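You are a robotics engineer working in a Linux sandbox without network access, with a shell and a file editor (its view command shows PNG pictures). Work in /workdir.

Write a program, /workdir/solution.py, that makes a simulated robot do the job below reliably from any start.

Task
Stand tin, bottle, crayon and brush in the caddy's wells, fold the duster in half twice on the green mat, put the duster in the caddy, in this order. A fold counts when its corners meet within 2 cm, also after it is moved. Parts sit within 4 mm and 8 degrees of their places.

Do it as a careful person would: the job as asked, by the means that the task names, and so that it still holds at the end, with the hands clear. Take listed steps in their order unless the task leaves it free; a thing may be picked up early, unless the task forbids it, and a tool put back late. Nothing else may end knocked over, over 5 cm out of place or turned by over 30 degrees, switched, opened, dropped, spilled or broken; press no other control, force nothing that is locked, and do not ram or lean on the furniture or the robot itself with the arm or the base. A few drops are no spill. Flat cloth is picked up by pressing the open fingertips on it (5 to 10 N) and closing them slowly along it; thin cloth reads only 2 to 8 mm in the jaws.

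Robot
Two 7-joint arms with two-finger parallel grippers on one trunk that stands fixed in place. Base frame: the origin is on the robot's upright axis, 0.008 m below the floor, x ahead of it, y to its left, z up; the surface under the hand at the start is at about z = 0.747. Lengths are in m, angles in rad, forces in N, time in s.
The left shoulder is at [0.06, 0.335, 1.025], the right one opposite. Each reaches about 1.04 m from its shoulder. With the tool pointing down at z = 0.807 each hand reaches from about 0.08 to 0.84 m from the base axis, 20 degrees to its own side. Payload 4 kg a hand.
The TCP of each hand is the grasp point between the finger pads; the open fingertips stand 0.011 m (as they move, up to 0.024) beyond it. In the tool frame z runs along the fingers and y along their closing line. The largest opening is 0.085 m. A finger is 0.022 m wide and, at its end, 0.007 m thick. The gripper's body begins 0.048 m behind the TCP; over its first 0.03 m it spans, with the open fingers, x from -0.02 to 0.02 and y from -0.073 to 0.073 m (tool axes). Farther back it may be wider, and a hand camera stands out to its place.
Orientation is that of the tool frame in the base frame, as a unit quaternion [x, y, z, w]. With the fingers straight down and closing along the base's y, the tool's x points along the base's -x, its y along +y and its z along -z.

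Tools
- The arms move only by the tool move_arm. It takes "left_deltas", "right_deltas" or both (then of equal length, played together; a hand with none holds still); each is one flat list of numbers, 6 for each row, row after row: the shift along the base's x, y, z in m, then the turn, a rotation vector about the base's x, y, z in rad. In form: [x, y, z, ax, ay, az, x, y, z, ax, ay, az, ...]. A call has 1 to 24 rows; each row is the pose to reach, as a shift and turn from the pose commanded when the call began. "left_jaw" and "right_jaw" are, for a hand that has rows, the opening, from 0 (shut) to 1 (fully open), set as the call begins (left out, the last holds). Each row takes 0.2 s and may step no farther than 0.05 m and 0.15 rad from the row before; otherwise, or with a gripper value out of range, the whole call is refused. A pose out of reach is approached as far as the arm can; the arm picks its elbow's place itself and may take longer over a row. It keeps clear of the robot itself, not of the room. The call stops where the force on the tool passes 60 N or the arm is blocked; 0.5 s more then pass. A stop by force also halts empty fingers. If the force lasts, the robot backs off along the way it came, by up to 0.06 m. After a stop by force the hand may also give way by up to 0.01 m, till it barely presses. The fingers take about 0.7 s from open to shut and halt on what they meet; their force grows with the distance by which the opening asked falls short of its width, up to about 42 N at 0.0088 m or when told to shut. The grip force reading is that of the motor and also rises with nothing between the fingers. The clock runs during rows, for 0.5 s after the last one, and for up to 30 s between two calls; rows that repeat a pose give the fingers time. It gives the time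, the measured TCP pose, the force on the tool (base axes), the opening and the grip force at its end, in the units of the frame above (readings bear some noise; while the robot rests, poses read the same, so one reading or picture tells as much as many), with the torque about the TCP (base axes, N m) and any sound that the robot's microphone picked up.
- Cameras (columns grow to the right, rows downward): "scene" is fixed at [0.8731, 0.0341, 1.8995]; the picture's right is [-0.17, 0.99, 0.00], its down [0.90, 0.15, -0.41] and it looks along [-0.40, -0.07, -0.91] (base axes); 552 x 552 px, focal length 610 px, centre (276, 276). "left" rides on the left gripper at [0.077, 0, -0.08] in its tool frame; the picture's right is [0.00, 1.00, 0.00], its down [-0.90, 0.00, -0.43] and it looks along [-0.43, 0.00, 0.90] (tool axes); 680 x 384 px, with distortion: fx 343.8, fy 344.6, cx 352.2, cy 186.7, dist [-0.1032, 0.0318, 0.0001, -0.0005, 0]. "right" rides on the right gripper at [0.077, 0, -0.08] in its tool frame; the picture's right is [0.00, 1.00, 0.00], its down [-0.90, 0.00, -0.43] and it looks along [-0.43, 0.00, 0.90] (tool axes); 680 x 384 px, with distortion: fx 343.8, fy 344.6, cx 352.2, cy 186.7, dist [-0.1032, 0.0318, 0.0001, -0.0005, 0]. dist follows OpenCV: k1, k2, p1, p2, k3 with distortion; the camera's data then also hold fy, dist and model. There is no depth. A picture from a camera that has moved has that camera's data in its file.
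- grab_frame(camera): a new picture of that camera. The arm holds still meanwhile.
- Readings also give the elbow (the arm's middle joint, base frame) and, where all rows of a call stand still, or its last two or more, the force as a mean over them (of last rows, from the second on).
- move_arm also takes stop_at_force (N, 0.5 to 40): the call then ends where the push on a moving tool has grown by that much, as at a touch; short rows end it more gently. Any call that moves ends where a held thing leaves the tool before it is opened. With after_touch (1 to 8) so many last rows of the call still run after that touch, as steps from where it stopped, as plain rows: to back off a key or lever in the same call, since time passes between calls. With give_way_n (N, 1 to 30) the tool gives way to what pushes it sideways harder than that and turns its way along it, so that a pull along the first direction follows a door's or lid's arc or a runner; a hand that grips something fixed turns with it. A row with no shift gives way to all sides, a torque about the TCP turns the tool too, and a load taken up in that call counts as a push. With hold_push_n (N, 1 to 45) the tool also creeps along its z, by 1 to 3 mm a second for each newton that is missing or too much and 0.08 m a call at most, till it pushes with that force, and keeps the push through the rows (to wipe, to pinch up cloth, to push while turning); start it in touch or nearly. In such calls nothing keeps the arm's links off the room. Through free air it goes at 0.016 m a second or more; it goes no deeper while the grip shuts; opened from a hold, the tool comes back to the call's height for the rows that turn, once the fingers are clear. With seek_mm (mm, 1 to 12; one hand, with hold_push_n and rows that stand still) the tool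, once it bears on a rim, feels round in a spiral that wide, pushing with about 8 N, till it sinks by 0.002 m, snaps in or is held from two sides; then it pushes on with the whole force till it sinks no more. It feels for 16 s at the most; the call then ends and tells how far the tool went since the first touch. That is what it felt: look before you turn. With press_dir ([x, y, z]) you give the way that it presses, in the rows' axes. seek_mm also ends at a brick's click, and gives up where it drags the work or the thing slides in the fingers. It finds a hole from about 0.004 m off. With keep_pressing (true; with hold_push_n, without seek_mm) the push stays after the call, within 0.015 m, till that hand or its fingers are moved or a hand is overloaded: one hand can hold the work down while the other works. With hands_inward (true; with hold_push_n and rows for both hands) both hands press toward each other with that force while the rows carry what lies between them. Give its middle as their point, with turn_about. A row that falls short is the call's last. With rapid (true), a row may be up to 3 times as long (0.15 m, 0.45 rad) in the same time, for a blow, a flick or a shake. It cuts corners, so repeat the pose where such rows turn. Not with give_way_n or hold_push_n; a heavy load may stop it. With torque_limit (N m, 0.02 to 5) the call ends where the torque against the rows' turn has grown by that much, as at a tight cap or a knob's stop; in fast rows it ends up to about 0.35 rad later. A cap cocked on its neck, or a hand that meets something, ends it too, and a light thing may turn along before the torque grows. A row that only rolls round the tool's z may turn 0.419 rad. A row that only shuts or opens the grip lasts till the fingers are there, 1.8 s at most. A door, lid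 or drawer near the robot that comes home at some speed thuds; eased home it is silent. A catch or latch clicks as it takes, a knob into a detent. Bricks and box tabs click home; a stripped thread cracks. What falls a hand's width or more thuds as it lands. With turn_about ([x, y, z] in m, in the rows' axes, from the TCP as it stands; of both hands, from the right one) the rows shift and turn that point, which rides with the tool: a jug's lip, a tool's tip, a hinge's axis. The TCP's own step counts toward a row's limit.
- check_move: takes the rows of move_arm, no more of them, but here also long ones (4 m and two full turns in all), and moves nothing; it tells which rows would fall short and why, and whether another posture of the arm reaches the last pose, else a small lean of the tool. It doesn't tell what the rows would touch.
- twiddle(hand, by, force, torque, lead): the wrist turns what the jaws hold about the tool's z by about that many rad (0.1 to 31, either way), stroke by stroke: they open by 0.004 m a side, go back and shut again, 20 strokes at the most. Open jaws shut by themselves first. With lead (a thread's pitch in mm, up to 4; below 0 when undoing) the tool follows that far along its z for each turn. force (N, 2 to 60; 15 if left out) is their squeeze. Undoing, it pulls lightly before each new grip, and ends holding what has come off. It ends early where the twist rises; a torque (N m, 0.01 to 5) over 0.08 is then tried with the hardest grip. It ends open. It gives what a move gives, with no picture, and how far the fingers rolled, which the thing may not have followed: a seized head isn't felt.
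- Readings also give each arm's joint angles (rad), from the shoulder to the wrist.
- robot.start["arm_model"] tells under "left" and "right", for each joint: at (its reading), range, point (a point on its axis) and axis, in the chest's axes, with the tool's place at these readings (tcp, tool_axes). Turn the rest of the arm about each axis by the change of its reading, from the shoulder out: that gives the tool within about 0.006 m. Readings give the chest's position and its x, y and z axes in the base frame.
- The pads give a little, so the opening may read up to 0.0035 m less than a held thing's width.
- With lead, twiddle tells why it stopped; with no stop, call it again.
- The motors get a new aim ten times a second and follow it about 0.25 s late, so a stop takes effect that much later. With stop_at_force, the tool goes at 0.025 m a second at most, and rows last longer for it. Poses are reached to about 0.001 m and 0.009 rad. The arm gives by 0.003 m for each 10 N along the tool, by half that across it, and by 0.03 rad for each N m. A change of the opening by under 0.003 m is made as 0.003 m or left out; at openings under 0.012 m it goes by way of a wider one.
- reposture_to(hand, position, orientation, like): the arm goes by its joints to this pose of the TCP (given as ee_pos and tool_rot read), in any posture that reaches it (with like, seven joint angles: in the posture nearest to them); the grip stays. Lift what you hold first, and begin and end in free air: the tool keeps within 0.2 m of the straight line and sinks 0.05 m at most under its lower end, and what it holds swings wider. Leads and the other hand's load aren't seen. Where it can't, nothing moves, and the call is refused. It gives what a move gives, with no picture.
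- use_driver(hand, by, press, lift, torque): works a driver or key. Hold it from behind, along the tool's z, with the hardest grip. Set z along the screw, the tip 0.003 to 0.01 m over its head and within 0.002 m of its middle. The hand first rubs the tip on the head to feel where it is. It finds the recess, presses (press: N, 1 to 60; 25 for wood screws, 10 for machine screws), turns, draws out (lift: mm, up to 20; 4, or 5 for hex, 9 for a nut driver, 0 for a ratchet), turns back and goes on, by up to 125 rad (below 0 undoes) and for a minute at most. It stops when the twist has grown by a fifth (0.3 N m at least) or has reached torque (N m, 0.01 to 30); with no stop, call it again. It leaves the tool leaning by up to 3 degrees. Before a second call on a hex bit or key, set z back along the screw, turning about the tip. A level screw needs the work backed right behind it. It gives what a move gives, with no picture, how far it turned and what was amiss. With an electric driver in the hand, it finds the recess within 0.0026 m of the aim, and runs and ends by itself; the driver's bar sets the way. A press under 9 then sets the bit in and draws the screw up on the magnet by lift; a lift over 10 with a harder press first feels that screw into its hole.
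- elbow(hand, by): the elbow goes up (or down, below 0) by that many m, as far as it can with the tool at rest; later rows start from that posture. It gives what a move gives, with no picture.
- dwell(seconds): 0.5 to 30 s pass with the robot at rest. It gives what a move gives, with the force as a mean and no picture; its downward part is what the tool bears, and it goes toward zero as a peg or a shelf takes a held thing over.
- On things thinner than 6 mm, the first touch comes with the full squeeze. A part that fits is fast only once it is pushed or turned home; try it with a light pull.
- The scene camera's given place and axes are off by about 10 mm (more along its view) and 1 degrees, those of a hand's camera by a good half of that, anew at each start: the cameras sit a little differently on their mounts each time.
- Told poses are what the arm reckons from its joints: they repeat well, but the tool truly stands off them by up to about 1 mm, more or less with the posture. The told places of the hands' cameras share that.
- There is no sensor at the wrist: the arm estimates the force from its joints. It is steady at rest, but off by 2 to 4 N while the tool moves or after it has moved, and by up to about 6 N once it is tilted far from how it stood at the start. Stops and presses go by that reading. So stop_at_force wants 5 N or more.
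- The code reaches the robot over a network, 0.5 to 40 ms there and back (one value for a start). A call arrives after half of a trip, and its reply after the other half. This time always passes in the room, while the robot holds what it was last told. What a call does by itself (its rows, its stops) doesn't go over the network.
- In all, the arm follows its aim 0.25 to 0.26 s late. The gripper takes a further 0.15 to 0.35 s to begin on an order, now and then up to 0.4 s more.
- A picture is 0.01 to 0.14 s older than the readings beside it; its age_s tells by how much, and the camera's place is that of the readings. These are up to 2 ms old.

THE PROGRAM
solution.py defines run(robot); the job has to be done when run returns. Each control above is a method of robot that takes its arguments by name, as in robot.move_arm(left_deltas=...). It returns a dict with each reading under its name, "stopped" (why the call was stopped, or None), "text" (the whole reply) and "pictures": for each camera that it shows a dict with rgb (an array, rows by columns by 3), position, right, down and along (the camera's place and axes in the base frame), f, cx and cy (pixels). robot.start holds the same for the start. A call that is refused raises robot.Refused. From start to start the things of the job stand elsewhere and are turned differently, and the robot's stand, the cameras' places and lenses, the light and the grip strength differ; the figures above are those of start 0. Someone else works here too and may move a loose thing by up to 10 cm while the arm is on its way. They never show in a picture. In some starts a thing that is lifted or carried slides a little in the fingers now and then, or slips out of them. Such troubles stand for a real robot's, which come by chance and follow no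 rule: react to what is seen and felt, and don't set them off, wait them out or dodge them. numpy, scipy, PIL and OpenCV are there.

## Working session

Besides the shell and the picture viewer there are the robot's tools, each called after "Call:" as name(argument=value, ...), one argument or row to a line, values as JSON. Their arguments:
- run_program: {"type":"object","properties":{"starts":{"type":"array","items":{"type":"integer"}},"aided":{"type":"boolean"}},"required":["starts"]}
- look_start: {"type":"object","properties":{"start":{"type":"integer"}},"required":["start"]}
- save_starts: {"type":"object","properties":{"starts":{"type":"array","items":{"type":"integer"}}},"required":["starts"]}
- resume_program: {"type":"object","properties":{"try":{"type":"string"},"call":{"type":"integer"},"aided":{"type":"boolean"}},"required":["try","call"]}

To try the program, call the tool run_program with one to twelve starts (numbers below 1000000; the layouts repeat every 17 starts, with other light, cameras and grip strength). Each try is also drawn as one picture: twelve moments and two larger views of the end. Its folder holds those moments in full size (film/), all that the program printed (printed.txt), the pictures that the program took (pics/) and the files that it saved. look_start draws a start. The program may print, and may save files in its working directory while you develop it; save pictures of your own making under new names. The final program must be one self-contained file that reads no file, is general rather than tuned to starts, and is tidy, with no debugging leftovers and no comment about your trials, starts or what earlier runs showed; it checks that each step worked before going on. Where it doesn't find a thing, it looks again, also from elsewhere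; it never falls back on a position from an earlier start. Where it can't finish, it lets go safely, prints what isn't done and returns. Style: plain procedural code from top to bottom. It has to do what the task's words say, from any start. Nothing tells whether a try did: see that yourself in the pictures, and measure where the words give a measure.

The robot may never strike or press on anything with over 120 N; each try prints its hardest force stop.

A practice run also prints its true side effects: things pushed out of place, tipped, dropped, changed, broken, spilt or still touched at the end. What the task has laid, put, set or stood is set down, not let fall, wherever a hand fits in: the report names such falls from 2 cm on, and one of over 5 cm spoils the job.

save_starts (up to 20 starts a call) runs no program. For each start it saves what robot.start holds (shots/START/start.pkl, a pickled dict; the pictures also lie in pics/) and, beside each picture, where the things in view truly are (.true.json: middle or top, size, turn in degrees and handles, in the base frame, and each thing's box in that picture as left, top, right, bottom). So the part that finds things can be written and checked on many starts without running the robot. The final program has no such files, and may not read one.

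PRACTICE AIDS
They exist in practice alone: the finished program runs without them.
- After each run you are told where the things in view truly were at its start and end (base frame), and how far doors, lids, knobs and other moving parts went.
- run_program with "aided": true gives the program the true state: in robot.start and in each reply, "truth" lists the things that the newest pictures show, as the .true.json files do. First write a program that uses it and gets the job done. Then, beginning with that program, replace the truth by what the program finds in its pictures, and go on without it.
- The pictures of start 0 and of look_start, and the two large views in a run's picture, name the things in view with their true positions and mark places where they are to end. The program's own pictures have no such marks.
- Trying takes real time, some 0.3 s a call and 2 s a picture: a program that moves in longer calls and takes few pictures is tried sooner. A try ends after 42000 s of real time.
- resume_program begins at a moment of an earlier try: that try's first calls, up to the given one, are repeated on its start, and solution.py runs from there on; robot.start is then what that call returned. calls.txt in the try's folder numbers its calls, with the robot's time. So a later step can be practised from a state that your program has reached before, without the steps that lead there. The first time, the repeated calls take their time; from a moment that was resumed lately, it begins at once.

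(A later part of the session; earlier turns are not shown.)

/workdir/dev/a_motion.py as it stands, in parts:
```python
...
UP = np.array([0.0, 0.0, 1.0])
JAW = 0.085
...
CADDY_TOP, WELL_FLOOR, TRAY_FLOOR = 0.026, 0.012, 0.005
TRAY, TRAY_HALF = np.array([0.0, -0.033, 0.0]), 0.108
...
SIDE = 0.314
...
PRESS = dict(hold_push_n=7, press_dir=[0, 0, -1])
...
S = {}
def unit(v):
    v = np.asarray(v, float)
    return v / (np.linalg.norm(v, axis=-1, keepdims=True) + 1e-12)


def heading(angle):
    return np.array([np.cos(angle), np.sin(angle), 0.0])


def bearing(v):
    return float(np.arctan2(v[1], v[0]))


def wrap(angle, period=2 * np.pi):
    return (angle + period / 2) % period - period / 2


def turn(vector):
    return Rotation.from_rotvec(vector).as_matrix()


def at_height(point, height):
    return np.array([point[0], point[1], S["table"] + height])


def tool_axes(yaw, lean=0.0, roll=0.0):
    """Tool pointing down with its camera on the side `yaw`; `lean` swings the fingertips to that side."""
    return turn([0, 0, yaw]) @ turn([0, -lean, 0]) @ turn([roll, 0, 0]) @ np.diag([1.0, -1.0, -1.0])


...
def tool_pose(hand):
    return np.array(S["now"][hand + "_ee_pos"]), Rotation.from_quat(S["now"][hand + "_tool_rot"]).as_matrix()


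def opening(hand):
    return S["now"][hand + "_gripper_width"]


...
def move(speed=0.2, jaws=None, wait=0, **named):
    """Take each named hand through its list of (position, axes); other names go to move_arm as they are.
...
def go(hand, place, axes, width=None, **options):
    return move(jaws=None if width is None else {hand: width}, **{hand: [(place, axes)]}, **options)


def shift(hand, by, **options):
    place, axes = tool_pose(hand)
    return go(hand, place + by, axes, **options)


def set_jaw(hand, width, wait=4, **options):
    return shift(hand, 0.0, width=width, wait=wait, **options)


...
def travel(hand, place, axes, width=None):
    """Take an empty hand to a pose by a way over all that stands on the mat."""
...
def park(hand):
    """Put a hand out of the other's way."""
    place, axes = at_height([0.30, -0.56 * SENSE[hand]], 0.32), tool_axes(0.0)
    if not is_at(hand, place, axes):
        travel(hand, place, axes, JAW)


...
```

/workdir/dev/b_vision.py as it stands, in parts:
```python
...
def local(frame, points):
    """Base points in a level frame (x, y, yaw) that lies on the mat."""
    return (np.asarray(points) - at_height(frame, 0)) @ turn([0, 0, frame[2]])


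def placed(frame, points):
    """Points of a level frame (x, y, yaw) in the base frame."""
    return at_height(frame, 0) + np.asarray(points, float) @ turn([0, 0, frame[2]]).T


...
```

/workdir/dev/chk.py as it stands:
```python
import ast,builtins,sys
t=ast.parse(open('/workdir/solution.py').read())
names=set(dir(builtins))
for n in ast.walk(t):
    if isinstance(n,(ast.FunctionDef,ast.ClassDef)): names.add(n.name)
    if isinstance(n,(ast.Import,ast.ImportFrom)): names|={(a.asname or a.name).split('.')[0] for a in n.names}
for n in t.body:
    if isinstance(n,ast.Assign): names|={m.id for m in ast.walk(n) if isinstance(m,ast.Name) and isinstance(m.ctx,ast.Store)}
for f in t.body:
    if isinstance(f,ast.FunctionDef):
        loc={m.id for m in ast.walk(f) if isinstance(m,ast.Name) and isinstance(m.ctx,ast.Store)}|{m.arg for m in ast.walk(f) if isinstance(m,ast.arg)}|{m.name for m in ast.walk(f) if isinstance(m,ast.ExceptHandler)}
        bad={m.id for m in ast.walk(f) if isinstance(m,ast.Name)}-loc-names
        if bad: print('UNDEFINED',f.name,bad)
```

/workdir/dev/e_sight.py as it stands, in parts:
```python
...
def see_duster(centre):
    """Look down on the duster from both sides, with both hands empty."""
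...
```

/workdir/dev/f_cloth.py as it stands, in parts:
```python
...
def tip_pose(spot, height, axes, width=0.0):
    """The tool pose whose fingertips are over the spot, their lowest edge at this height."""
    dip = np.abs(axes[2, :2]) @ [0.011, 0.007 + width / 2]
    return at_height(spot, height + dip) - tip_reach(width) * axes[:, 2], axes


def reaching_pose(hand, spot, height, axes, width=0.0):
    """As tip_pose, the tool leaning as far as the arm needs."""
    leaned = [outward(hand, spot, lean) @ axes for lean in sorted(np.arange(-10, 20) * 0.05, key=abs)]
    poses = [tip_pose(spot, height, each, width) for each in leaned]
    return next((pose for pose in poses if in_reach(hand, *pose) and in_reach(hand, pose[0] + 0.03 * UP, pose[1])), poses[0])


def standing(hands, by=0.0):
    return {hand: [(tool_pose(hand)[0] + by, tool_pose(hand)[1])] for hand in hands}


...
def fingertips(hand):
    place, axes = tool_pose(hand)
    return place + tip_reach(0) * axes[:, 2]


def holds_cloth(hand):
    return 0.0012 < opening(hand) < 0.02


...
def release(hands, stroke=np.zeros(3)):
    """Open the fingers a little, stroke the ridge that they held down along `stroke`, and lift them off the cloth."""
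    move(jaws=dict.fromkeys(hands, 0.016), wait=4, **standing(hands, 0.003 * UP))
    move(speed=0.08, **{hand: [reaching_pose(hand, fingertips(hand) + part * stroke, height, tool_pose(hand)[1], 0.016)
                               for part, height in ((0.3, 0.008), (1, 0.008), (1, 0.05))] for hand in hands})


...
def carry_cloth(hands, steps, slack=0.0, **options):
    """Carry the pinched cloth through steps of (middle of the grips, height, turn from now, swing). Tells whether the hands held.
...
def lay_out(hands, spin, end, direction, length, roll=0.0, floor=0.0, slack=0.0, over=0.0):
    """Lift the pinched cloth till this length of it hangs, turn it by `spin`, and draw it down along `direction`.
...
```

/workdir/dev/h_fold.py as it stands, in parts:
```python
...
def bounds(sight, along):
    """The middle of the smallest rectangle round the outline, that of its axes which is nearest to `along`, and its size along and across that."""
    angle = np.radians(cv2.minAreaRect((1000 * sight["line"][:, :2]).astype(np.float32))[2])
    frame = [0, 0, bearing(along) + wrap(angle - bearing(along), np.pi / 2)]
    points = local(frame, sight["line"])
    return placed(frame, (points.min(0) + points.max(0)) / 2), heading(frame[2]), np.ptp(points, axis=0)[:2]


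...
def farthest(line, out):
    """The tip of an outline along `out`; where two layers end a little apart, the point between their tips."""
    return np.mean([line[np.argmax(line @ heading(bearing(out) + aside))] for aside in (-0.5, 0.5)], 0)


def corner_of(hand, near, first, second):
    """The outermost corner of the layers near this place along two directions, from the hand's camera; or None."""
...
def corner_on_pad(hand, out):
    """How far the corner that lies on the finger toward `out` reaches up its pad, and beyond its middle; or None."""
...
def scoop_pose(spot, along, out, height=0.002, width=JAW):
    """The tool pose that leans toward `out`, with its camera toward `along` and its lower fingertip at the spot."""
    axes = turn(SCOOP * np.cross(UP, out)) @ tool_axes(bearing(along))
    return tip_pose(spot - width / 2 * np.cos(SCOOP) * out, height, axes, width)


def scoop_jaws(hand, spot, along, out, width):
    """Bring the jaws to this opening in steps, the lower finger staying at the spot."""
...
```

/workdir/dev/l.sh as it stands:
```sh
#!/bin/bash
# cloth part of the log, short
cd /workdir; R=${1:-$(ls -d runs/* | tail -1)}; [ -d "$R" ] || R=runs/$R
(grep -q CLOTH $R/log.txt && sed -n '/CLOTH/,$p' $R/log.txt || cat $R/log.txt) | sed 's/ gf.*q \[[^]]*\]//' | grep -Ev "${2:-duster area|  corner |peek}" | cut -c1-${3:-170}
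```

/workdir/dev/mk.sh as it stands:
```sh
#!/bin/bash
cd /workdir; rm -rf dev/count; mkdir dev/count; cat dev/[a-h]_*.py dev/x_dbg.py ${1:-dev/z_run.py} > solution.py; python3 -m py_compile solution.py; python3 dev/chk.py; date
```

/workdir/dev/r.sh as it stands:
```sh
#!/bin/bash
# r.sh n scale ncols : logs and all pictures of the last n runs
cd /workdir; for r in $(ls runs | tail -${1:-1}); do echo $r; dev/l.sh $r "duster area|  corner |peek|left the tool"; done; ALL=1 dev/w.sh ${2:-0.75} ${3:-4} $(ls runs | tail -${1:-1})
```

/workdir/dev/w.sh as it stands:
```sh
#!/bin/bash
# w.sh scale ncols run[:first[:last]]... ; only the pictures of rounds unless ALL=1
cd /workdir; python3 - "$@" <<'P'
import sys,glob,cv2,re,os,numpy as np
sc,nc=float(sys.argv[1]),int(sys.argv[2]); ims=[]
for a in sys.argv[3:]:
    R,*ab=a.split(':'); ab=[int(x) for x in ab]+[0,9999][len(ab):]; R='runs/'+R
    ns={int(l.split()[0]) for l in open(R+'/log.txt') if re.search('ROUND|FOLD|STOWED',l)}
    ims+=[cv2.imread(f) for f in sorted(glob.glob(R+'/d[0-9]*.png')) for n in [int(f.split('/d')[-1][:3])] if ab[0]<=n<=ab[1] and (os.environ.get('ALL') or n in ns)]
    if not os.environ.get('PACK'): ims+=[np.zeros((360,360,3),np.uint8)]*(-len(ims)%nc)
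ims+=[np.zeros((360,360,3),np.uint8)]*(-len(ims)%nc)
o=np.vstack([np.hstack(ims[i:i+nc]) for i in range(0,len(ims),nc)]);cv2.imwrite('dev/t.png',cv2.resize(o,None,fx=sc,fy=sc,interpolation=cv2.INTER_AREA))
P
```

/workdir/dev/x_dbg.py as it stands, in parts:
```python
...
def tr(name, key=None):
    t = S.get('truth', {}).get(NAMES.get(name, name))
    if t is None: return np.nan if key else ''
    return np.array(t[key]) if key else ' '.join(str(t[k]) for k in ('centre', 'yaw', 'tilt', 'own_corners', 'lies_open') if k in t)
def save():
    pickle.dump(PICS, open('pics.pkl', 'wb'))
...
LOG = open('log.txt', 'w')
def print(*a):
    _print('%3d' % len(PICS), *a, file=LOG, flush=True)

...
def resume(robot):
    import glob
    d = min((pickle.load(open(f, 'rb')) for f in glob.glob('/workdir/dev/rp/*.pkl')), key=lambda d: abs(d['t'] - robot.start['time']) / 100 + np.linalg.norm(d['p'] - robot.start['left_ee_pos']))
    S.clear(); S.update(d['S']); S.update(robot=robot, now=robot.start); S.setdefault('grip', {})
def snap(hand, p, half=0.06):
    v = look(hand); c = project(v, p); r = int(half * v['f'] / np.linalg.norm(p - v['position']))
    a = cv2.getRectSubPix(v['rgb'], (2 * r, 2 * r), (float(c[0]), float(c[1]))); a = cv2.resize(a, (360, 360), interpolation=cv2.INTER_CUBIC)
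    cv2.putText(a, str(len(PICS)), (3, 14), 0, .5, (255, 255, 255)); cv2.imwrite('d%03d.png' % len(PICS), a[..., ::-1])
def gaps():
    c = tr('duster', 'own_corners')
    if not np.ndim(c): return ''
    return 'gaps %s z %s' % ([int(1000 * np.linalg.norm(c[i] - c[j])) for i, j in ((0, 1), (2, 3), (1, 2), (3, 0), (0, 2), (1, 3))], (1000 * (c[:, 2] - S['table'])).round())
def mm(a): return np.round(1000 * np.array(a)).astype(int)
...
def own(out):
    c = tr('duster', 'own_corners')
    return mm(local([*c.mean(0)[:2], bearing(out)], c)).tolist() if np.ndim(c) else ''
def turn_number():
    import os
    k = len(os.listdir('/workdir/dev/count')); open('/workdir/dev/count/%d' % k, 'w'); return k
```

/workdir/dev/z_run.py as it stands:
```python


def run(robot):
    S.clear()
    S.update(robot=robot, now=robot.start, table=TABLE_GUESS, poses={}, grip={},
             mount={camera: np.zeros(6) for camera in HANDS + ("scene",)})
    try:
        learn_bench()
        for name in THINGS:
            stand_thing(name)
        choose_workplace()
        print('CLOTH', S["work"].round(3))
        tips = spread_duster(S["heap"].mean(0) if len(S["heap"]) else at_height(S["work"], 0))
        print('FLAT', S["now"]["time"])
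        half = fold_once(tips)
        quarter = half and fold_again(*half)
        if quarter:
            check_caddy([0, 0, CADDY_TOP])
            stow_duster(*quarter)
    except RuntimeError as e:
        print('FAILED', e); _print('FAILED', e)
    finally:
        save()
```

```bash
cd /workdir && dev/r.sh 3 0.65 7
```

```text
086_start2
  2 STOWED gaps [6, 3, 11, 7, 6, 11] z [7. 8. 1. 1.] [0.162 0.158]
  3    half [[0, -2, 6], [-6, -3, 8], [2, 1, 1], [0, 3, 1]] 0.0273
  4    shut [[2, -5, 6], [-4, -6, 8], [2, 0, 1], [2, -1, 2]] 0.0027
  4 laid 0.0027
  6 STOWED gaps [5, 13, 21, 18, 19, 20] z [10. 15.  1.  2.] [0.164 0.157]
  7    half [[-9, -11, 10], [-10, -9, 16], [3, 2, 1], [4, -14, 2]] 0.0273
  8    shut [[-10, -13, 13], [-6, -17, 20], [2, 1, 2], [4, -15, 2]] 0.0039
  8 laid 0.0036
 10 STOWED gaps [21, 25, 30, 12, 20, 31] z [11. 20.  1.  1.] [0.165 0.159]
087_start2
  2 STOWED gaps [6, 3, 11, 7, 6, 11] z [7. 8. 1. 1.] [0.162 0.158]
  3    pushed [[0, -2, 7], [-6, -3, 8], [3, 1, 1], [1, 3, 1]] 0.0195
  4    raised [[0, -2, 7], [-6, -3, 8], [3, 1, 1], [1, 3, 1]] 0.0195
  4 laid 0.0
  6 STOWED gaps [7, 2, 11, 6, 5, 11] z [6. 8. 1. 1.] [0.162 0.158]
  7    pushed [[0, -1, 6], [-7, -2, 8], [2, 1, 1], [1, 3, 1]] 0.0204
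  8    raised [[0, -1, 6], [-7, -2, 8], [2, 1, 1], [1, 3, 1]] 0.0204
  8 laid 0.0
 10 STOWED gaps [6, 2, 11, 7, 6, 11] z [7. 8. 1. 1.] [0.162 0.158]
088_start2
  2 STOWED gaps [6, 3, 11, 7, 6, 11] z [7. 8. 1. 1.] [0.163 0.158]
  2    pinched {'right': ([0.492, -0.04], 0.0045)}
  3    gathered [[2, -4, 7], [-4, -5, 10], [5, -6, 1], [4, -4, 1]] 0.0045
  3 laid 0.0039
  5 STOWED gaps [56, 23, 99, 19, 43, 76] z [1. 1. 1. 1.] [0.162 0.154]
  5    pinched {'right': ([0.492, -0.034], 0.0045)}
  6    gathered [[-42, -27, 1], [12, -18, 1], [-83, -40, 1], [-60, -30, 1]] 0.0045
  6 laid 0.0045
  8 STOWED gaps [76, 23, 107, 13, 37, 87] z [1. 1. 1. 1.] [0.161 0.146]
```

View /workdir/dev/t.png

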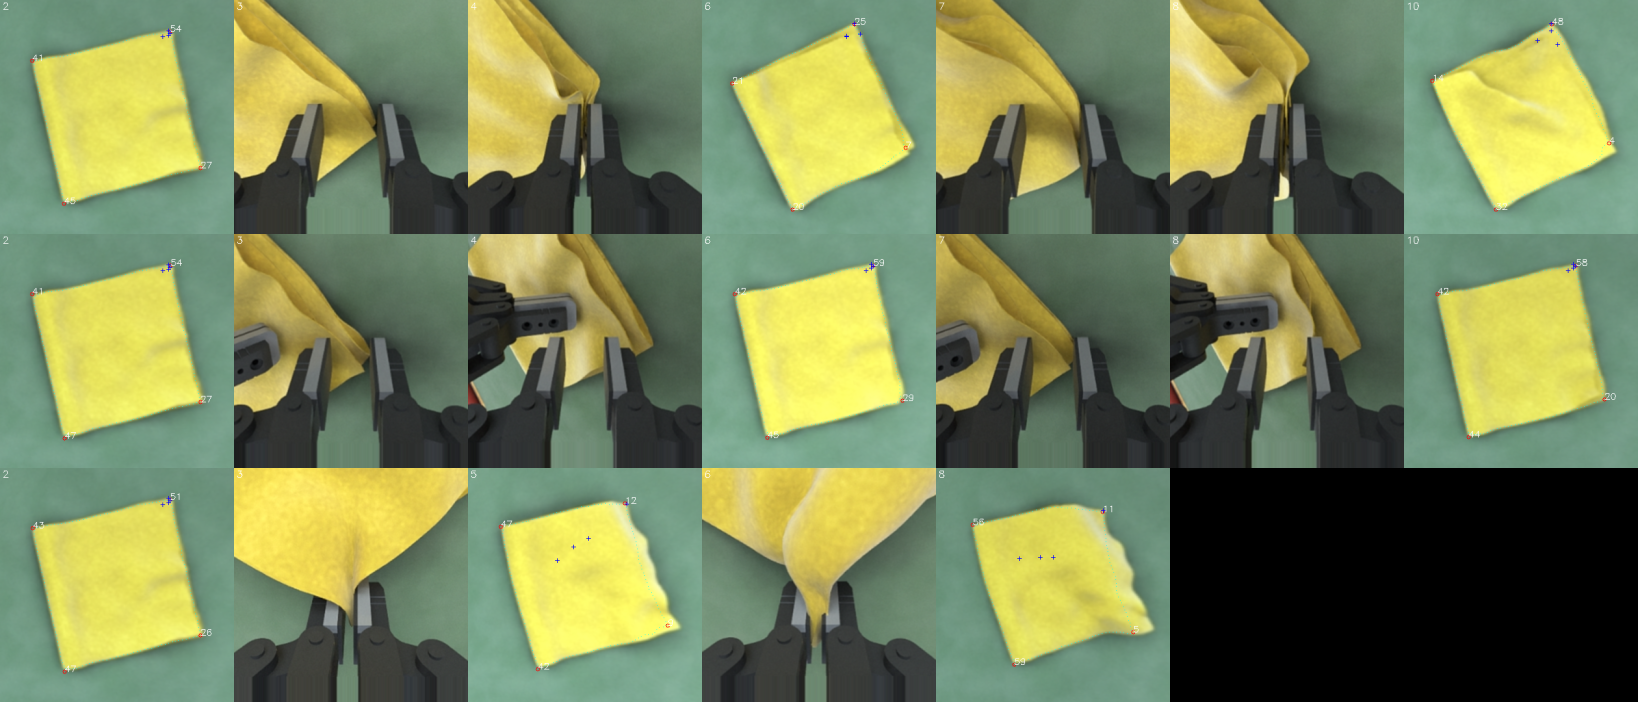

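```bash
cd /workdir && python3 - <<'E'
import cv2,numpy as np
f=lambda r,n: cv2.resize(cv2.imread('runs/%s_start2/d%03d.png'%(r,n)),(480,480),interpolation=cv2.INTER_CUBIC)
cv2.imwrite('dev/t.png',np.vstack([np.hstack([f('086',3),f('086',4),f('086',7)]),np.hstack([f('087',3),f('084',5),f('084',6)])]))
E
```

```text
(no output)
```

View /workdir/dev/t.png

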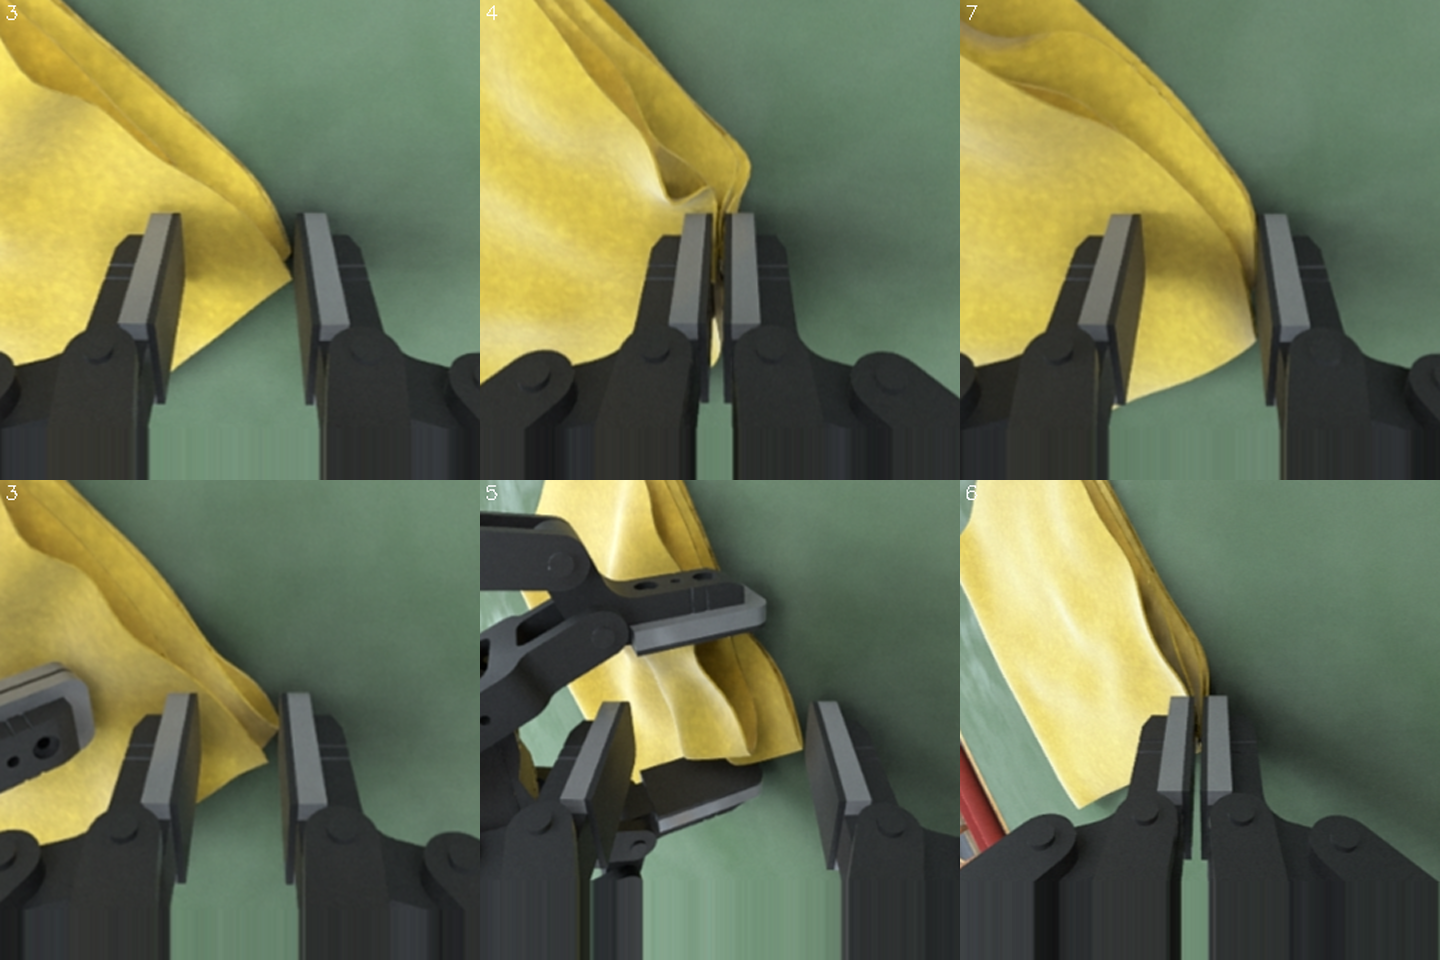

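```bash
cd /workdir && cat > dev/y10.py <<'E'


def edge_pinch(hand, edge, out, depth, lean, along):
    axes, width = turn(lean * np.cross(UP, out)) @ tool_axes(bearing(along)), depth + 0.012
    def pose(step, height):
        return tip_pose(edge + (step / 2 - depth) * out, height, axes, step)
    travel(hand, *pose(width, 0.1), width)
    go(hand, *pose(width, 0.025)); go(hand, *pose(width, 0.004), speed=0.05)
    move(wait=5, **PRESS, **standing([hand]))
    for step in list(np.arange(width - 0.006, 0.008, -0.006)) + [0.0]:
        go(hand, np.r_[pose(max(step, 0.004), 0)[0][:2], tool_pose(hand)[0][2]], axes, step, wait=1 if step else 5, **PRESS)
    return holds_cloth(hand)


def by_trace(sight, crease, oc, depth, lean, lift, deep):
    way = np.cross(UP, crease); out = unit(crease + way)
    closed, tip = farthest(sight["line"], unit(crease - way)), farthest(sight["line"], out)
    travel("right", *scoop_pose(closed + 0.16 * way + 0.1 * crease, way, crease, 0.15), JAW)
    edge_pinch("left", closed - 0.018 * crease, -way, depth, lean, -crease)
    oc('pinched', hand='left')
    held = at_height(fingertips("left"), 0) + 0.02 * way - 0.005 * crease
    go("left", *reaching_pose("left", held, lift, turn(0.65 * np.cross(way, UP)) @ tool_axes(bearing(-crease))), speed=0.05, wait=1)
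    spot = closed + ((held - closed) @ way + 0.018) * way - 0.02 * crease
    move(speed=0.07, wait=1, right=[scoop_pose(spot + step, way, crease, height) for step, height in (
        (0.06 * crease + 0.03 * way, 0.02), (0.04 * crease, 0.002), (0.0, 0.002))])
    oc('under', 0.09)
    go("right", *scoop_pose(tip - 0.05 * way - 0.018 * crease, way, crease), speed=0.05)
    go("left", *reaching_pose("left", held - 0.03 * way, 0.008, tool_pose("left")[1]), speed=0.05)
    set_jaw("left", 0.016); shift("left", -0.04 * way + 0.03 * UP, speed=0.06); park("left")
    oc('left off', 0.09)
    seen = corner_of("right", tip, way, crease)
    print('corner moved', mm(local([*tip[:2], bearing(way)], seen)))
    spot, along = seen - deep * out, np.cross(UP, out)
    move(speed=0.04, wait=1, right=[scoop_pose(spot - 0.012 * way, way, crease), scoop_pose(spot, along, out)])
    print('on pad', corner_on_pad("right", out))
    oc('traced')
    scoop_jaws("right", spot, along, out, 0.0)
    oc('closed')


def run(robot):
    resume(robot)
    try:
        centre = at_height(S["work"], 0)
        args = [(0.022, 0.3, 0.055, 0.018), (0.018, 0.3, 0.045, 0.024)][turn_number()]
        for trial in range(3):
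            sight = see_duster(centre)
            middle, crease, size = bounds(sight, -heading(bearing(centre + [0.2, 0, 0])))
            print('STOWED', gaps(), size.round(3))
            if size.max() > 0.19 or trial == 2: break
            way = np.cross(UP, crease)
            frame = [*farthest(sight["line"], unit(way - crease))[:2], bearing(way)]
            def oc(tag, half=0.06, hand='right'):
                snap(hand, fingertips(hand), half)
                print('  ', tag, mm(local(frame, tr('duster', 'own_corners'))).tolist(), opening(hand))
            out = unit(crease + way)
            by_trace(sight, crease, oc, *args)
            hold, length = at_height(fingertips("right"), 0), SIDE / 2 ** .5 - 0.02
            carry_cloth(["right"], [(hold - back * out, height, 0.0, roll * np.cross(UP, out)) for back, height, roll in (
                (0.03, 0.07, 0.3), (0.6 * length, length, 0.1), (0.65 * length, length + 0.05, 0.0))], speed=0.08, wait=2)
            lay_out(["right"], 0.0, hold, out, length, roll=0.4)
            print('laid', opening('right'))
            release(["right"], 0.025 * out)
    except Exception as e:
        import traceback; traceback.print_exc(file=LOG)
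    finally:
        save()
E
dev/mk.sh dev/y10.py
```

```text
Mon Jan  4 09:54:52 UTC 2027
```

Call:
resume_program(
  try="070_start2",
  call=271,
  aided=true,
)

```text
start 2: the program ran to its end; ended at 559 s after 50 calls; force stops 0; side effects: none; picture: runs/089_start2/film.png
truly, at the start (base frame, m): caddy middle [0.625, -0.274, 0.75], turned -80.0 degrees; wax tin middle [0.49, -0.112, 0.752], turned 163.0 degrees; oil bottle middle [0.617, -0.022, 0.777], turned 168.0 degrees; filler crayon middle [0.589, -0.128, 0.77], turned 173.0 degrees; buffing brush middle [0.561, 0.058, 0.754], turned 101.0 degrees; duster middle [0.52, 0.252, 0.756], its own corners [[0.632, 0.278, 0.738], [0.528, 0.262, 0.738], [0.391, 0.161, 0.738], [0.537, 0.309, 0.74]], 26% lying open; green mat top [0.706, 0.01, 0.737], turned 99.0 degrees; caddy top [0.592, -0.279, 0.742], turned 100.0 degrees; drawer pull middle [0.526, -0.569, 0.758], turned -81.0 degrees; short divider middle [0.719, -0.509, 0.753], turned -81.0 degrees
truly, at the end (base frame, m): caddy middle [0.625, -0.274, 0.75], turned -80.0 degrees; wax tin middle [0.725, -0.176, 0.764], turned 146.0 degrees; oil bottle middle [0.735, -0.236, 0.789], turned -166.0 degrees; filler crayon middle [0.744, -0.289, 0.782], turned 51.0 degrees; buffing brush middle [0.753, -0.344, 0.766], turned 10.0 degrees; duster middle [0.565, 0.055, 0.745], its own corners [[0.645, -0.038, 0.738], [0.642, -0.029, 0.741], [0.643, 0.082, 0.738], [0.645, 0.081, 0.738]], 34% lying open; green mat top [0.706, 0.01, 0.737], turned 99.0 degrees; caddy top [0.593, -0.28, 0.742], turned 100.0 degrees
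```

Call:
resume_program(
  try="070_start2",
  call=271,
  aided=true,
)

```text
start 2: the program ran to its end; ended at 558 s after 49 calls; force stops 0; side effects: none; picture: runs/090_start2/film.png
truly, at the start (base frame, m): caddy middle [0.625, -0.274, 0.75], turned -80.0 degrees; wax tin middle [0.49, -0.112, 0.752], turned 163.0 degrees; oil bottle middle [0.617, -0.022, 0.777], turned 168.0 degrees; filler crayon middle [0.589, -0.128, 0.77], turned 173.0 degrees; buffing brush middle [0.561, 0.058, 0.754], turned 101.0 degrees; duster middle [0.52, 0.252, 0.756], its own corners [[0.632, 0.278, 0.738], [0.528, 0.262, 0.738], [0.391, 0.161, 0.738], [0.537, 0.309, 0.74]], 26% lying open; green mat top [0.706, 0.01, 0.737], turned 99.0 degrees; caddy top [0.592, -0.279, 0.742], turned 100.0 degrees; drawer pull middle [0.526, -0.569, 0.758], turned -81.0 degrees; short divider middle [0.719, -0.509, 0.753], turned -81.0 degrees
truly, at the end (base frame, m): caddy middle [0.625, -0.274, 0.75], turned -80.0 degrees; wax tin middle [0.725, -0.176, 0.764], turned 146.0 degrees; oil bottle middle [0.735, -0.236, 0.789], turned -166.0 degrees; filler crayon middle [0.744, -0.289, 0.782], turned 51.0 degrees; buffing brush middle [0.753, -0.344, 0.766], turned 10.0 degrees; duster middle [0.572, 0.066, 0.743], its own corners [[0.546, -0.041, 0.738], [0.552, -0.039, 0.739], [0.648, 0.057, 0.738], [0.648, 0.056, 0.739]], 32% lying open; green mat top [0.706, 0.01, 0.737], turned 99.0 degrees; caddy top [0.593, -0.28, 0.742], turned 100.0 degrees
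```

```bash
cd /workdir && dev/r.sh 2 0.6 8
```

```text
089_start2
  2 STOWED gaps [6, 3, 11, 7, 6, 11] z [7. 8. 1. 1.] [0.162 0.158]
  3    pinched [[-1, 0, 8], [-7, 0, 9], [3, 4, 1], [2, 6, 1]] 0.0033
  4    under [[-4, 1, 8], [-10, 0, 9], [-1, 4, 1], [-2, 7, 1]] 0.0852
  5    left off [[-3, 1, 8], [-11, 0, 9], [0, 10, 1], [-2, 13, 1]] 0.0852
  6 corner moved [20  7  0]
  7 on pad (np.float64(0.03550000000000003), np.float64(0.0445))
  8    traced [[-5, 14, 8], [-13, 10, 9], [-5, 24, 1], [-7, 25, 1]] 0.0852
  9    closed [[-5, 14, 8], [-13, 10, 9], [-5, 24, 1], [-7, 25, 1]] 0.0021
  9 laid 0.0021
 11 STOWED gaps [9, 2, 111, 119, 120, 110] z [1. 4. 1. 1.] [0.165 0.242]
090_start2
  2 STOWED gaps [6, 3, 11, 7, 6, 11] z [7. 8. 1. 1.] [0.162 0.158]
  3    pinched [[-1, -2, 7], [-6, -3, 9], [3, 2, 1], [1, 4, 1]] 0.0036
  4    under [[-1, 0, 7], [-7, 0, 9], [2, 4, 1], [1, 6, 1]] 0.0852
  5    left off [[-3, 1, 9], [-10, 0, 9], [2, 12, 1], [-1, 14, 1]] 0.0852
  6 corner moved [19  8  0]
  7 on pad (np.float64(0.039500000000000035), np.float64(0.040499999999999994))
  8    traced [[-5, 8, 9], [-11, 7, 9], [-1, 20, 1], [-3, 21, 1]] 0.0852
  9    closed [[-2, 6, 8], [-9, 4, 9], [0, 18, 1], [-1, 20, 1]] 0.0021
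  9 laid 0.0021
 11 STOWED gaps [6, 1, 135, 140, 141, 135] z [1. 2. 1. 2.] [0.159 0.227]
```

View /workdir/dev/t.png

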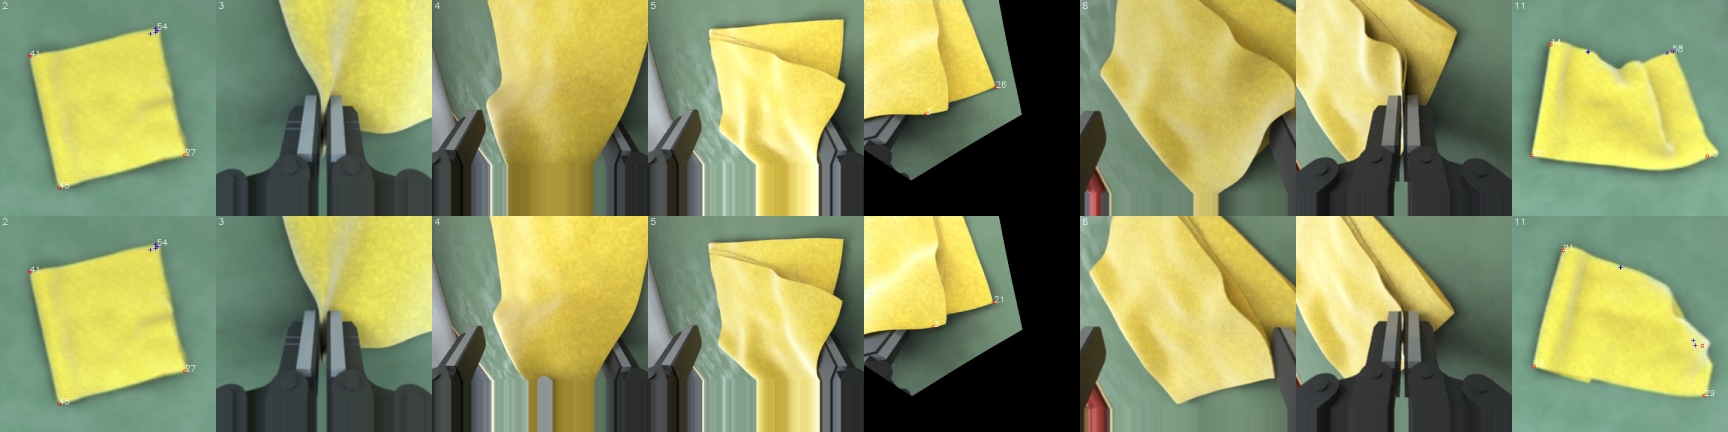

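```bash
cd /workdir && cp dev/y10.py dev/y11.py && cat > dev/y10.py <<'E'


def hump(tip, out, oc, depth=0.036, step_up=0.0025):
    hand, along, width = "right", np.cross(UP, out), depth + 0.01
    def pose(step, height):
        return tip_pose(tip + (step / 2 - depth) * out, height, turn(step_up / (step + 0.007) * np.cross(UP, out)) @ tool_axes(bearing(along)), step)
    park("left")
    travel(hand, *pose(width, 0.1), width)
    go(hand, *pose(width, 0.025)); go(hand, *pose(width, 0.004), speed=0.05)
    move(wait=5, **PRESS, **standing([hand]))
    steps = list(np.arange(width - 0.006, 0.008, -0.006)) + [0.0]
    for step in steps:
        place, axes = pose(max(step, 0.006), 0)
        go(hand, np.r_[place[:2], tool_pose(hand)[0][2]], axes, step, wait=1 if step else 5, **PRESS)
        if step == steps[-3]: oc('half', 0.04)
    oc('shut', 0.04)


def run(robot):
    resume(robot)
    try:
        centre = at_height(S["work"], 0)
        kind, depth = [('D', 0.036), ('D', 0.022), ('H', 0.022), ('N', 0.022)][turn_number()]
        sight = see_duster(centre)
        middle, crease, size = bounds(sight, -heading(bearing(centre + [0.2, 0, 0])))
        way = np.cross(UP, crease)
        frame = [*farthest(sight["line"], unit(way - crease))[:2], bearing(way)]
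        def oc(tag, half=0.06, hand='right'):
            snap(hand, fingertips(hand), half)
            print('  ', tag, mm(local(frame, tr('duster', 'own_corners'))).tolist(), opening('right'))
        out = unit(crease + way); tip = farthest(sight["line"], out)
        hump(*dict(D=(tip, out), H=(tip - 0.006 * crease, way), N=(tip - 0.006 * way, crease))[kind], oc, depth)
        hold, length = at_height(fingertips("right"), 0), SIDE / 2 ** .5 - 0.028
        tray = placed(S["caddy"], TRAY)
        direction = max((heading(S["caddy"][2] + k * np.pi / 2 + np.pi / 4) for k in range(4)), key=lambda e: e @ out)
        spin = wrap(bearing(direction) - bearing(out))
        carry_cloth(["right"], [(hold - back * out, height, 0.0, roll * np.cross(UP, out)) for back, height, roll in (
            (0.03, 0.07, 0.3), (0.6 * length, length, 0.1), (0.65 * length, length + 0.05, 0.0))], speed=0.08, wait=2)
        travel('left', at_height(fingertips('right'), 0.2) + [0, 0.3, 0], tool_axes(-np.pi / 2, 1.4)); snap('left', fingertips('right') - 0.1 * UP, 0.13); park('left')
        lay_out(["right"], spin, tray + 0.095 * direction, direction, length, roll=0.4, floor=TRAY_FLOOR + 0.002, over=0.02)
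        release(["right"], 0.02 * direction)
        sight = see_duster(tray)
        print('STOWED', gaps(), own(direction))
    except Exception as e:
        import traceback; traceback.print_exc(file=LOG)
    finally:
        save()
E
dev/mk.sh dev/y10.py
```

```text
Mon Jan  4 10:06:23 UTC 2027
```

Call:
resume_program(
  try="070_start2",
  call=271,
  aided=true,
)

```text
start 2: the program ran to its end; ended at 533 s after 30 calls; force stops 0; side effects: none; picture: runs/091_start2/film.png
truly, at the start (base frame, m): caddy middle [0.625, -0.274, 0.75], turned -80.0 degrees; wax tin middle [0.49, -0.112, 0.752], turned 163.0 degrees; oil bottle middle [0.617, -0.022, 0.777], turned 168.0 degrees; filler crayon middle [0.589, -0.128, 0.77], turned 173.0 degrees; buffing brush middle [0.561, 0.058, 0.754], turned 101.0 degrees; duster middle [0.52, 0.252, 0.756], its own corners [[0.632, 0.278, 0.738], [0.528, 0.262, 0.738], [0.391, 0.161, 0.738], [0.537, 0.309, 0.74]], 26% lying open; green mat top [0.706, 0.01, 0.737], turned 99.0 degrees; caddy top [0.592, -0.279, 0.742], turned 100.0 degrees; drawer pull middle [0.526, -0.569, 0.758], turned -81.0 degrees; short divider middle [0.719, -0.509, 0.753], turned -81.0 degrees
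truly, at the end (base frame, m): caddy middle [0.625, -0.274, 0.75], turned -80.0 degrees; wax tin middle [0.725, -0.176, 0.764], turned 146.0 degrees; oil bottle middle [0.735, -0.236, 0.789], turned -166.0 degrees; filler crayon middle [0.744, -0.289, 0.782], turned 51.0 degrees; buffing brush middle [0.753, -0.344, 0.766], turned 10.0 degrees; duster middle [0.574, -0.28, 0.745], its own corners [[0.662, -0.33, 0.749], [0.662, -0.32, 0.752], [0.677, -0.324, 0.743], [0.673, -0.327, 0.743]], 27% lying open; green mat top [0.706, 0.01, 0.737], turned 99.0 degrees; caddy top [0.593, -0.28, 0.742], turned 100.0 degrees; short divider middle [0.719, -0.509, 0.753], turned -81.0 degrees; drawer pull middle [0.526, -0.569, 0.758], turned -81.0 degrees; long divider middle [0.604, -0.583, 0.753], turned -81.0 degrees; short divider middle [0.726, -0.551, 0.753], turned -81.0 degrees; drawer side middle [0.732, -0.593, 0.765], turned -81.0 degrees; drawer pull middle [0.535, -0.628, 0.758], turned -81.0 degrees; drawer side middle [0.739, -0.638, 0.765], turned -81.0 degrees
```

Call:
resume_program(
  try="070_start2",
  call=271,
  aided=true,
)

```text
start 2: the program ran to its end; ended at 531 s after 30 calls; force stops 0; side effects: none; picture: runs/092_start2/film.png
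truly, at the start (base frame, m): caddy middle [0.625, -0.274, 0.75], turned -80.0 degrees; wax tin middle [0.49, -0.112, 0.752], turned 163.0 degrees; oil bottle middle [0.617, -0.022, 0.777], turned 168.0 degrees; filler crayon middle [0.589, -0.128, 0.77], turned 173.0 degrees; buffing brush middle [0.561, 0.058, 0.754], turned 101.0 degrees; duster middle [0.52, 0.252, 0.756], its own corners [[0.632, 0.278, 0.738], [0.528, 0.262, 0.738], [0.391, 0.161, 0.738], [0.537, 0.309, 0.74]], 26% lying open; green mat top [0.706, 0.01, 0.737], turned 99.0 degrees; caddy top [0.592, -0.279, 0.742], turned 100.0 degrees; drawer pull middle [0.526, -0.569, 0.758], turned -81.0 degrees; short divider middle [0.719, -0.509, 0.753], turned -81.0 degrees
truly, at the end (base frame, m): caddy middle [0.625, -0.274, 0.75], turned -80.0 degrees; wax tin middle [0.725, -0.176, 0.764], turned 146.0 degrees; oil bottle middle [0.735, -0.236, 0.789], turned -166.0 degrees; filler crayon middle [0.744, -0.289, 0.782], turned 51.0 degrees; buffing brush middle [0.753, -0.344, 0.766], turned 10.0 degrees; duster middle [0.544, 0.038, 0.74], its own corners [[0.632, -0.019, 0.743], [0.631, -0.015, 0.745], [0.634, -0.021, 0.738], [0.636, -0.019, 0.738]], 26% lying open; green mat top [0.706, 0.01, 0.737], turned 99.0 degrees; caddy top [0.592, -0.28, 0.742], turned 100.0 degrees
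```

Call:
resume_program(
  try="070_start2",
  call=271,
  aided=true,
)

```text
start 2: the program ran to its end; ended at 532 s after 28 calls; force stops 0; side effects: none; picture: runs/093_start2/film.png
truly, at the start (base frame, m): caddy middle [0.625, -0.274, 0.75], turned -80.0 degrees; wax tin middle [0.49, -0.112, 0.752], turned 163.0 degrees; oil bottle middle [0.617, -0.022, 0.777], turned 168.0 degrees; filler crayon middle [0.589, -0.128, 0.77], turned 173.0 degrees; buffing brush middle [0.561, 0.058, 0.754], turned 101.0 degrees; duster middle [0.52, 0.252, 0.756], its own corners [[0.632, 0.278, 0.738], [0.528, 0.262, 0.738], [0.391, 0.161, 0.738], [0.537, 0.309, 0.74]], 26% lying open; green mat top [0.706, 0.01, 0.737], turned 99.0 degrees; caddy top [0.592, -0.279, 0.742], turned 100.0 degrees; drawer pull middle [0.526, -0.569, 0.758], turned -81.0 degrees; short divider middle [0.719, -0.509, 0.753], turned -81.0 degrees
truly, at the end (base frame, m): caddy middle [0.625, -0.274, 0.75], turned -80.0 degrees; wax tin middle [0.725, -0.176, 0.764], turned 146.0 degrees; oil bottle middle [0.735, -0.236, 0.789], turned -166.0 degrees; filler crayon middle [0.744, -0.289, 0.782], turned 51.0 degrees; buffing brush middle [0.753, -0.344, 0.766], turned 10.0 degrees; duster middle [0.602, -0.204, 0.753], its own corners [[0.647, -0.359, 0.743], [0.642, -0.342, 0.746], [0.661, -0.08, 0.738], [0.626, -0.121, 0.738]], 40% lying open; green mat top [0.706, 0.01, 0.737], turned 99.0 degrees; caddy top [0.593, -0.28, 0.742], turned 100.0 degrees; short divider middle [0.719, -0.509, 0.753], turned -81.0 degrees; drawer pull middle [0.526, -0.569, 0.758], turned -81.0 degrees; long divider middle [0.604, -0.583, 0.753], turned -81.0 degrees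; short divider middle [0.726, -0.551, 0.753], turned -81.0 degrees; drawer side middle [0.732, -0.593, 0.765], turned -81.0 degrees; drawer pull middle [0.535, -0.628, 0.758], turned -81.0 degrees; drawer side middle [0.739, -0.638, 0.765], turned -81.0 degrees
```

Call:
resume_program(
  try="070_start2",
  call=271,
  aided=true,
)

```text
start 2: the program ran to its end; ended at 530 s after 28 calls; force stops 0; side effects: none; picture: runs/094_start2/film.png
truly, at the start (base frame, m): caddy middle [0.625, -0.274, 0.75], turned -80.0 degrees; wax tin middle [0.49, -0.112, 0.752], turned 163.0 degrees; oil bottle middle [0.617, -0.022, 0.777], turned 168.0 degrees; filler crayon middle [0.589, -0.128, 0.77], turned 173.0 degrees; buffing brush middle [0.561, 0.058, 0.754], turned 101.0 degrees; duster middle [0.52, 0.252, 0.756], its own corners [[0.632, 0.278, 0.738], [0.528, 0.262, 0.738], [0.391, 0.161, 0.738], [0.537, 0.309, 0.74]], 26% lying open; green mat top [0.706, 0.01, 0.737], turned 99.0 degrees; caddy top [0.592, -0.279, 0.742], turned 100.0 degrees; drawer pull middle [0.526, -0.569, 0.758], turned -81.0 degrees; short divider middle [0.719, -0.509, 0.753], turned -81.0 degrees
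truly, at the end (base frame, m): caddy middle [0.625, -0.274, 0.75], turned -80.0 degrees; wax tin middle [0.725, -0.176, 0.764], turned 146.0 degrees; oil bottle middle [0.735, -0.236, 0.789], turned -166.0 degrees; filler crayon middle [0.744, -0.289, 0.782], turned 51.0 degrees; buffing brush middle [0.753, -0.344, 0.766], turned 10.0 degrees; duster middle [0.584, -0.193, 0.752], its own corners [[0.545, -0.274, 0.743], [0.557, -0.238, 0.743], [0.662, -0.049, 0.738], [0.623, -0.121, 0.738]], 40% lying open; green mat top [0.706, 0.01, 0.737], turned 99.0 degrees; caddy top [0.593, -0.28, 0.742], turned 100.0 degrees; short divider middle [0.719, -0.509, 0.753], turned -81.0 degrees; drawer pull middle [0.526, -0.569, 0.758], turned -81.0 degrees; long divider middle [0.604, -0.583, 0.753], turned -81.0 degrees; short divider middle [0.726, -0.551, 0.753], turned -81.0 degrees; drawer side middle [0.732, -0.593, 0.765], turned -81.0 degrees; drawer pull middle [0.535, -0.628, 0.758], turned -81.0 degrees; drawer side middle [0.739, -0.638, 0.765], turned -81.0 degrees
```

```bash
cd /workdir && dev/r.sh 4 0.7 5
```

```text
091_start2
  3    half [[0, -2, 6], [-5, -3, 8], [2, 0, 1], [1, 2, 1]] 0.0156
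  4    shut [[1, -4, 6], [-5, -5, 8], [2, 0, 1], [1, 0, 2]] 0.0033
  7 STOWED gaps [10, 5, 17, 12, 17, 15] z [12. 15.  6.  6.] [[8, -3, 12], [-1, -8, 15], [-6, 6, 6], [-1, 5, 6]]
092_start2
  3    half [[0, 0, 6], [-4, 0, 8], [2, 2, 1], [0, 4, 1]] 0.0135
  4    shut [[0, 0, 6], [-4, 0, 8], [2, 2, 1], [0, 4, 1]] 0.0
  9 STOWED gaps [4, 2, 9, 6, 5, 9] z [6. 8. 1. 1.] [[1, -1, 6], [-2, -4, 8], [2, 2, 1], [-1, 3, 1]]
093_start2
  3    half [[2, -3, 7], [-6, -4, 9], [2, 1, 1], [2, 1, 2]] 0.0135
  4    shut [[1, -8, 7], [-6, -8, 9], [3, -4, 1], [3, -5, 2]] 0.0036
  7 STOWED gaps [17, 53, 262, 238, 279, 221] z [6. 9. 1. 1.] [[107, 80, 6], [96, 66, 9], [-129, -70, 1], [-75, -75, 1]]
094_start2
  3    half [[0, -1, 6], [-6, -2, 8], [2, 1, 1], [1, 3, 1]] 0.0135
  4    shut [[-4, 6, 6], [-10, 5, 8], [-2, 8, 1], [-5, 10, 1]] 0.0021
  7 STOWED gaps [37, 81, 216, 171, 253, 134] z [6. 6. 1. 1.] [[114, 18, 6], [78, 7, 6], [-137, -17, 1], [-56, -7, 1]]
```

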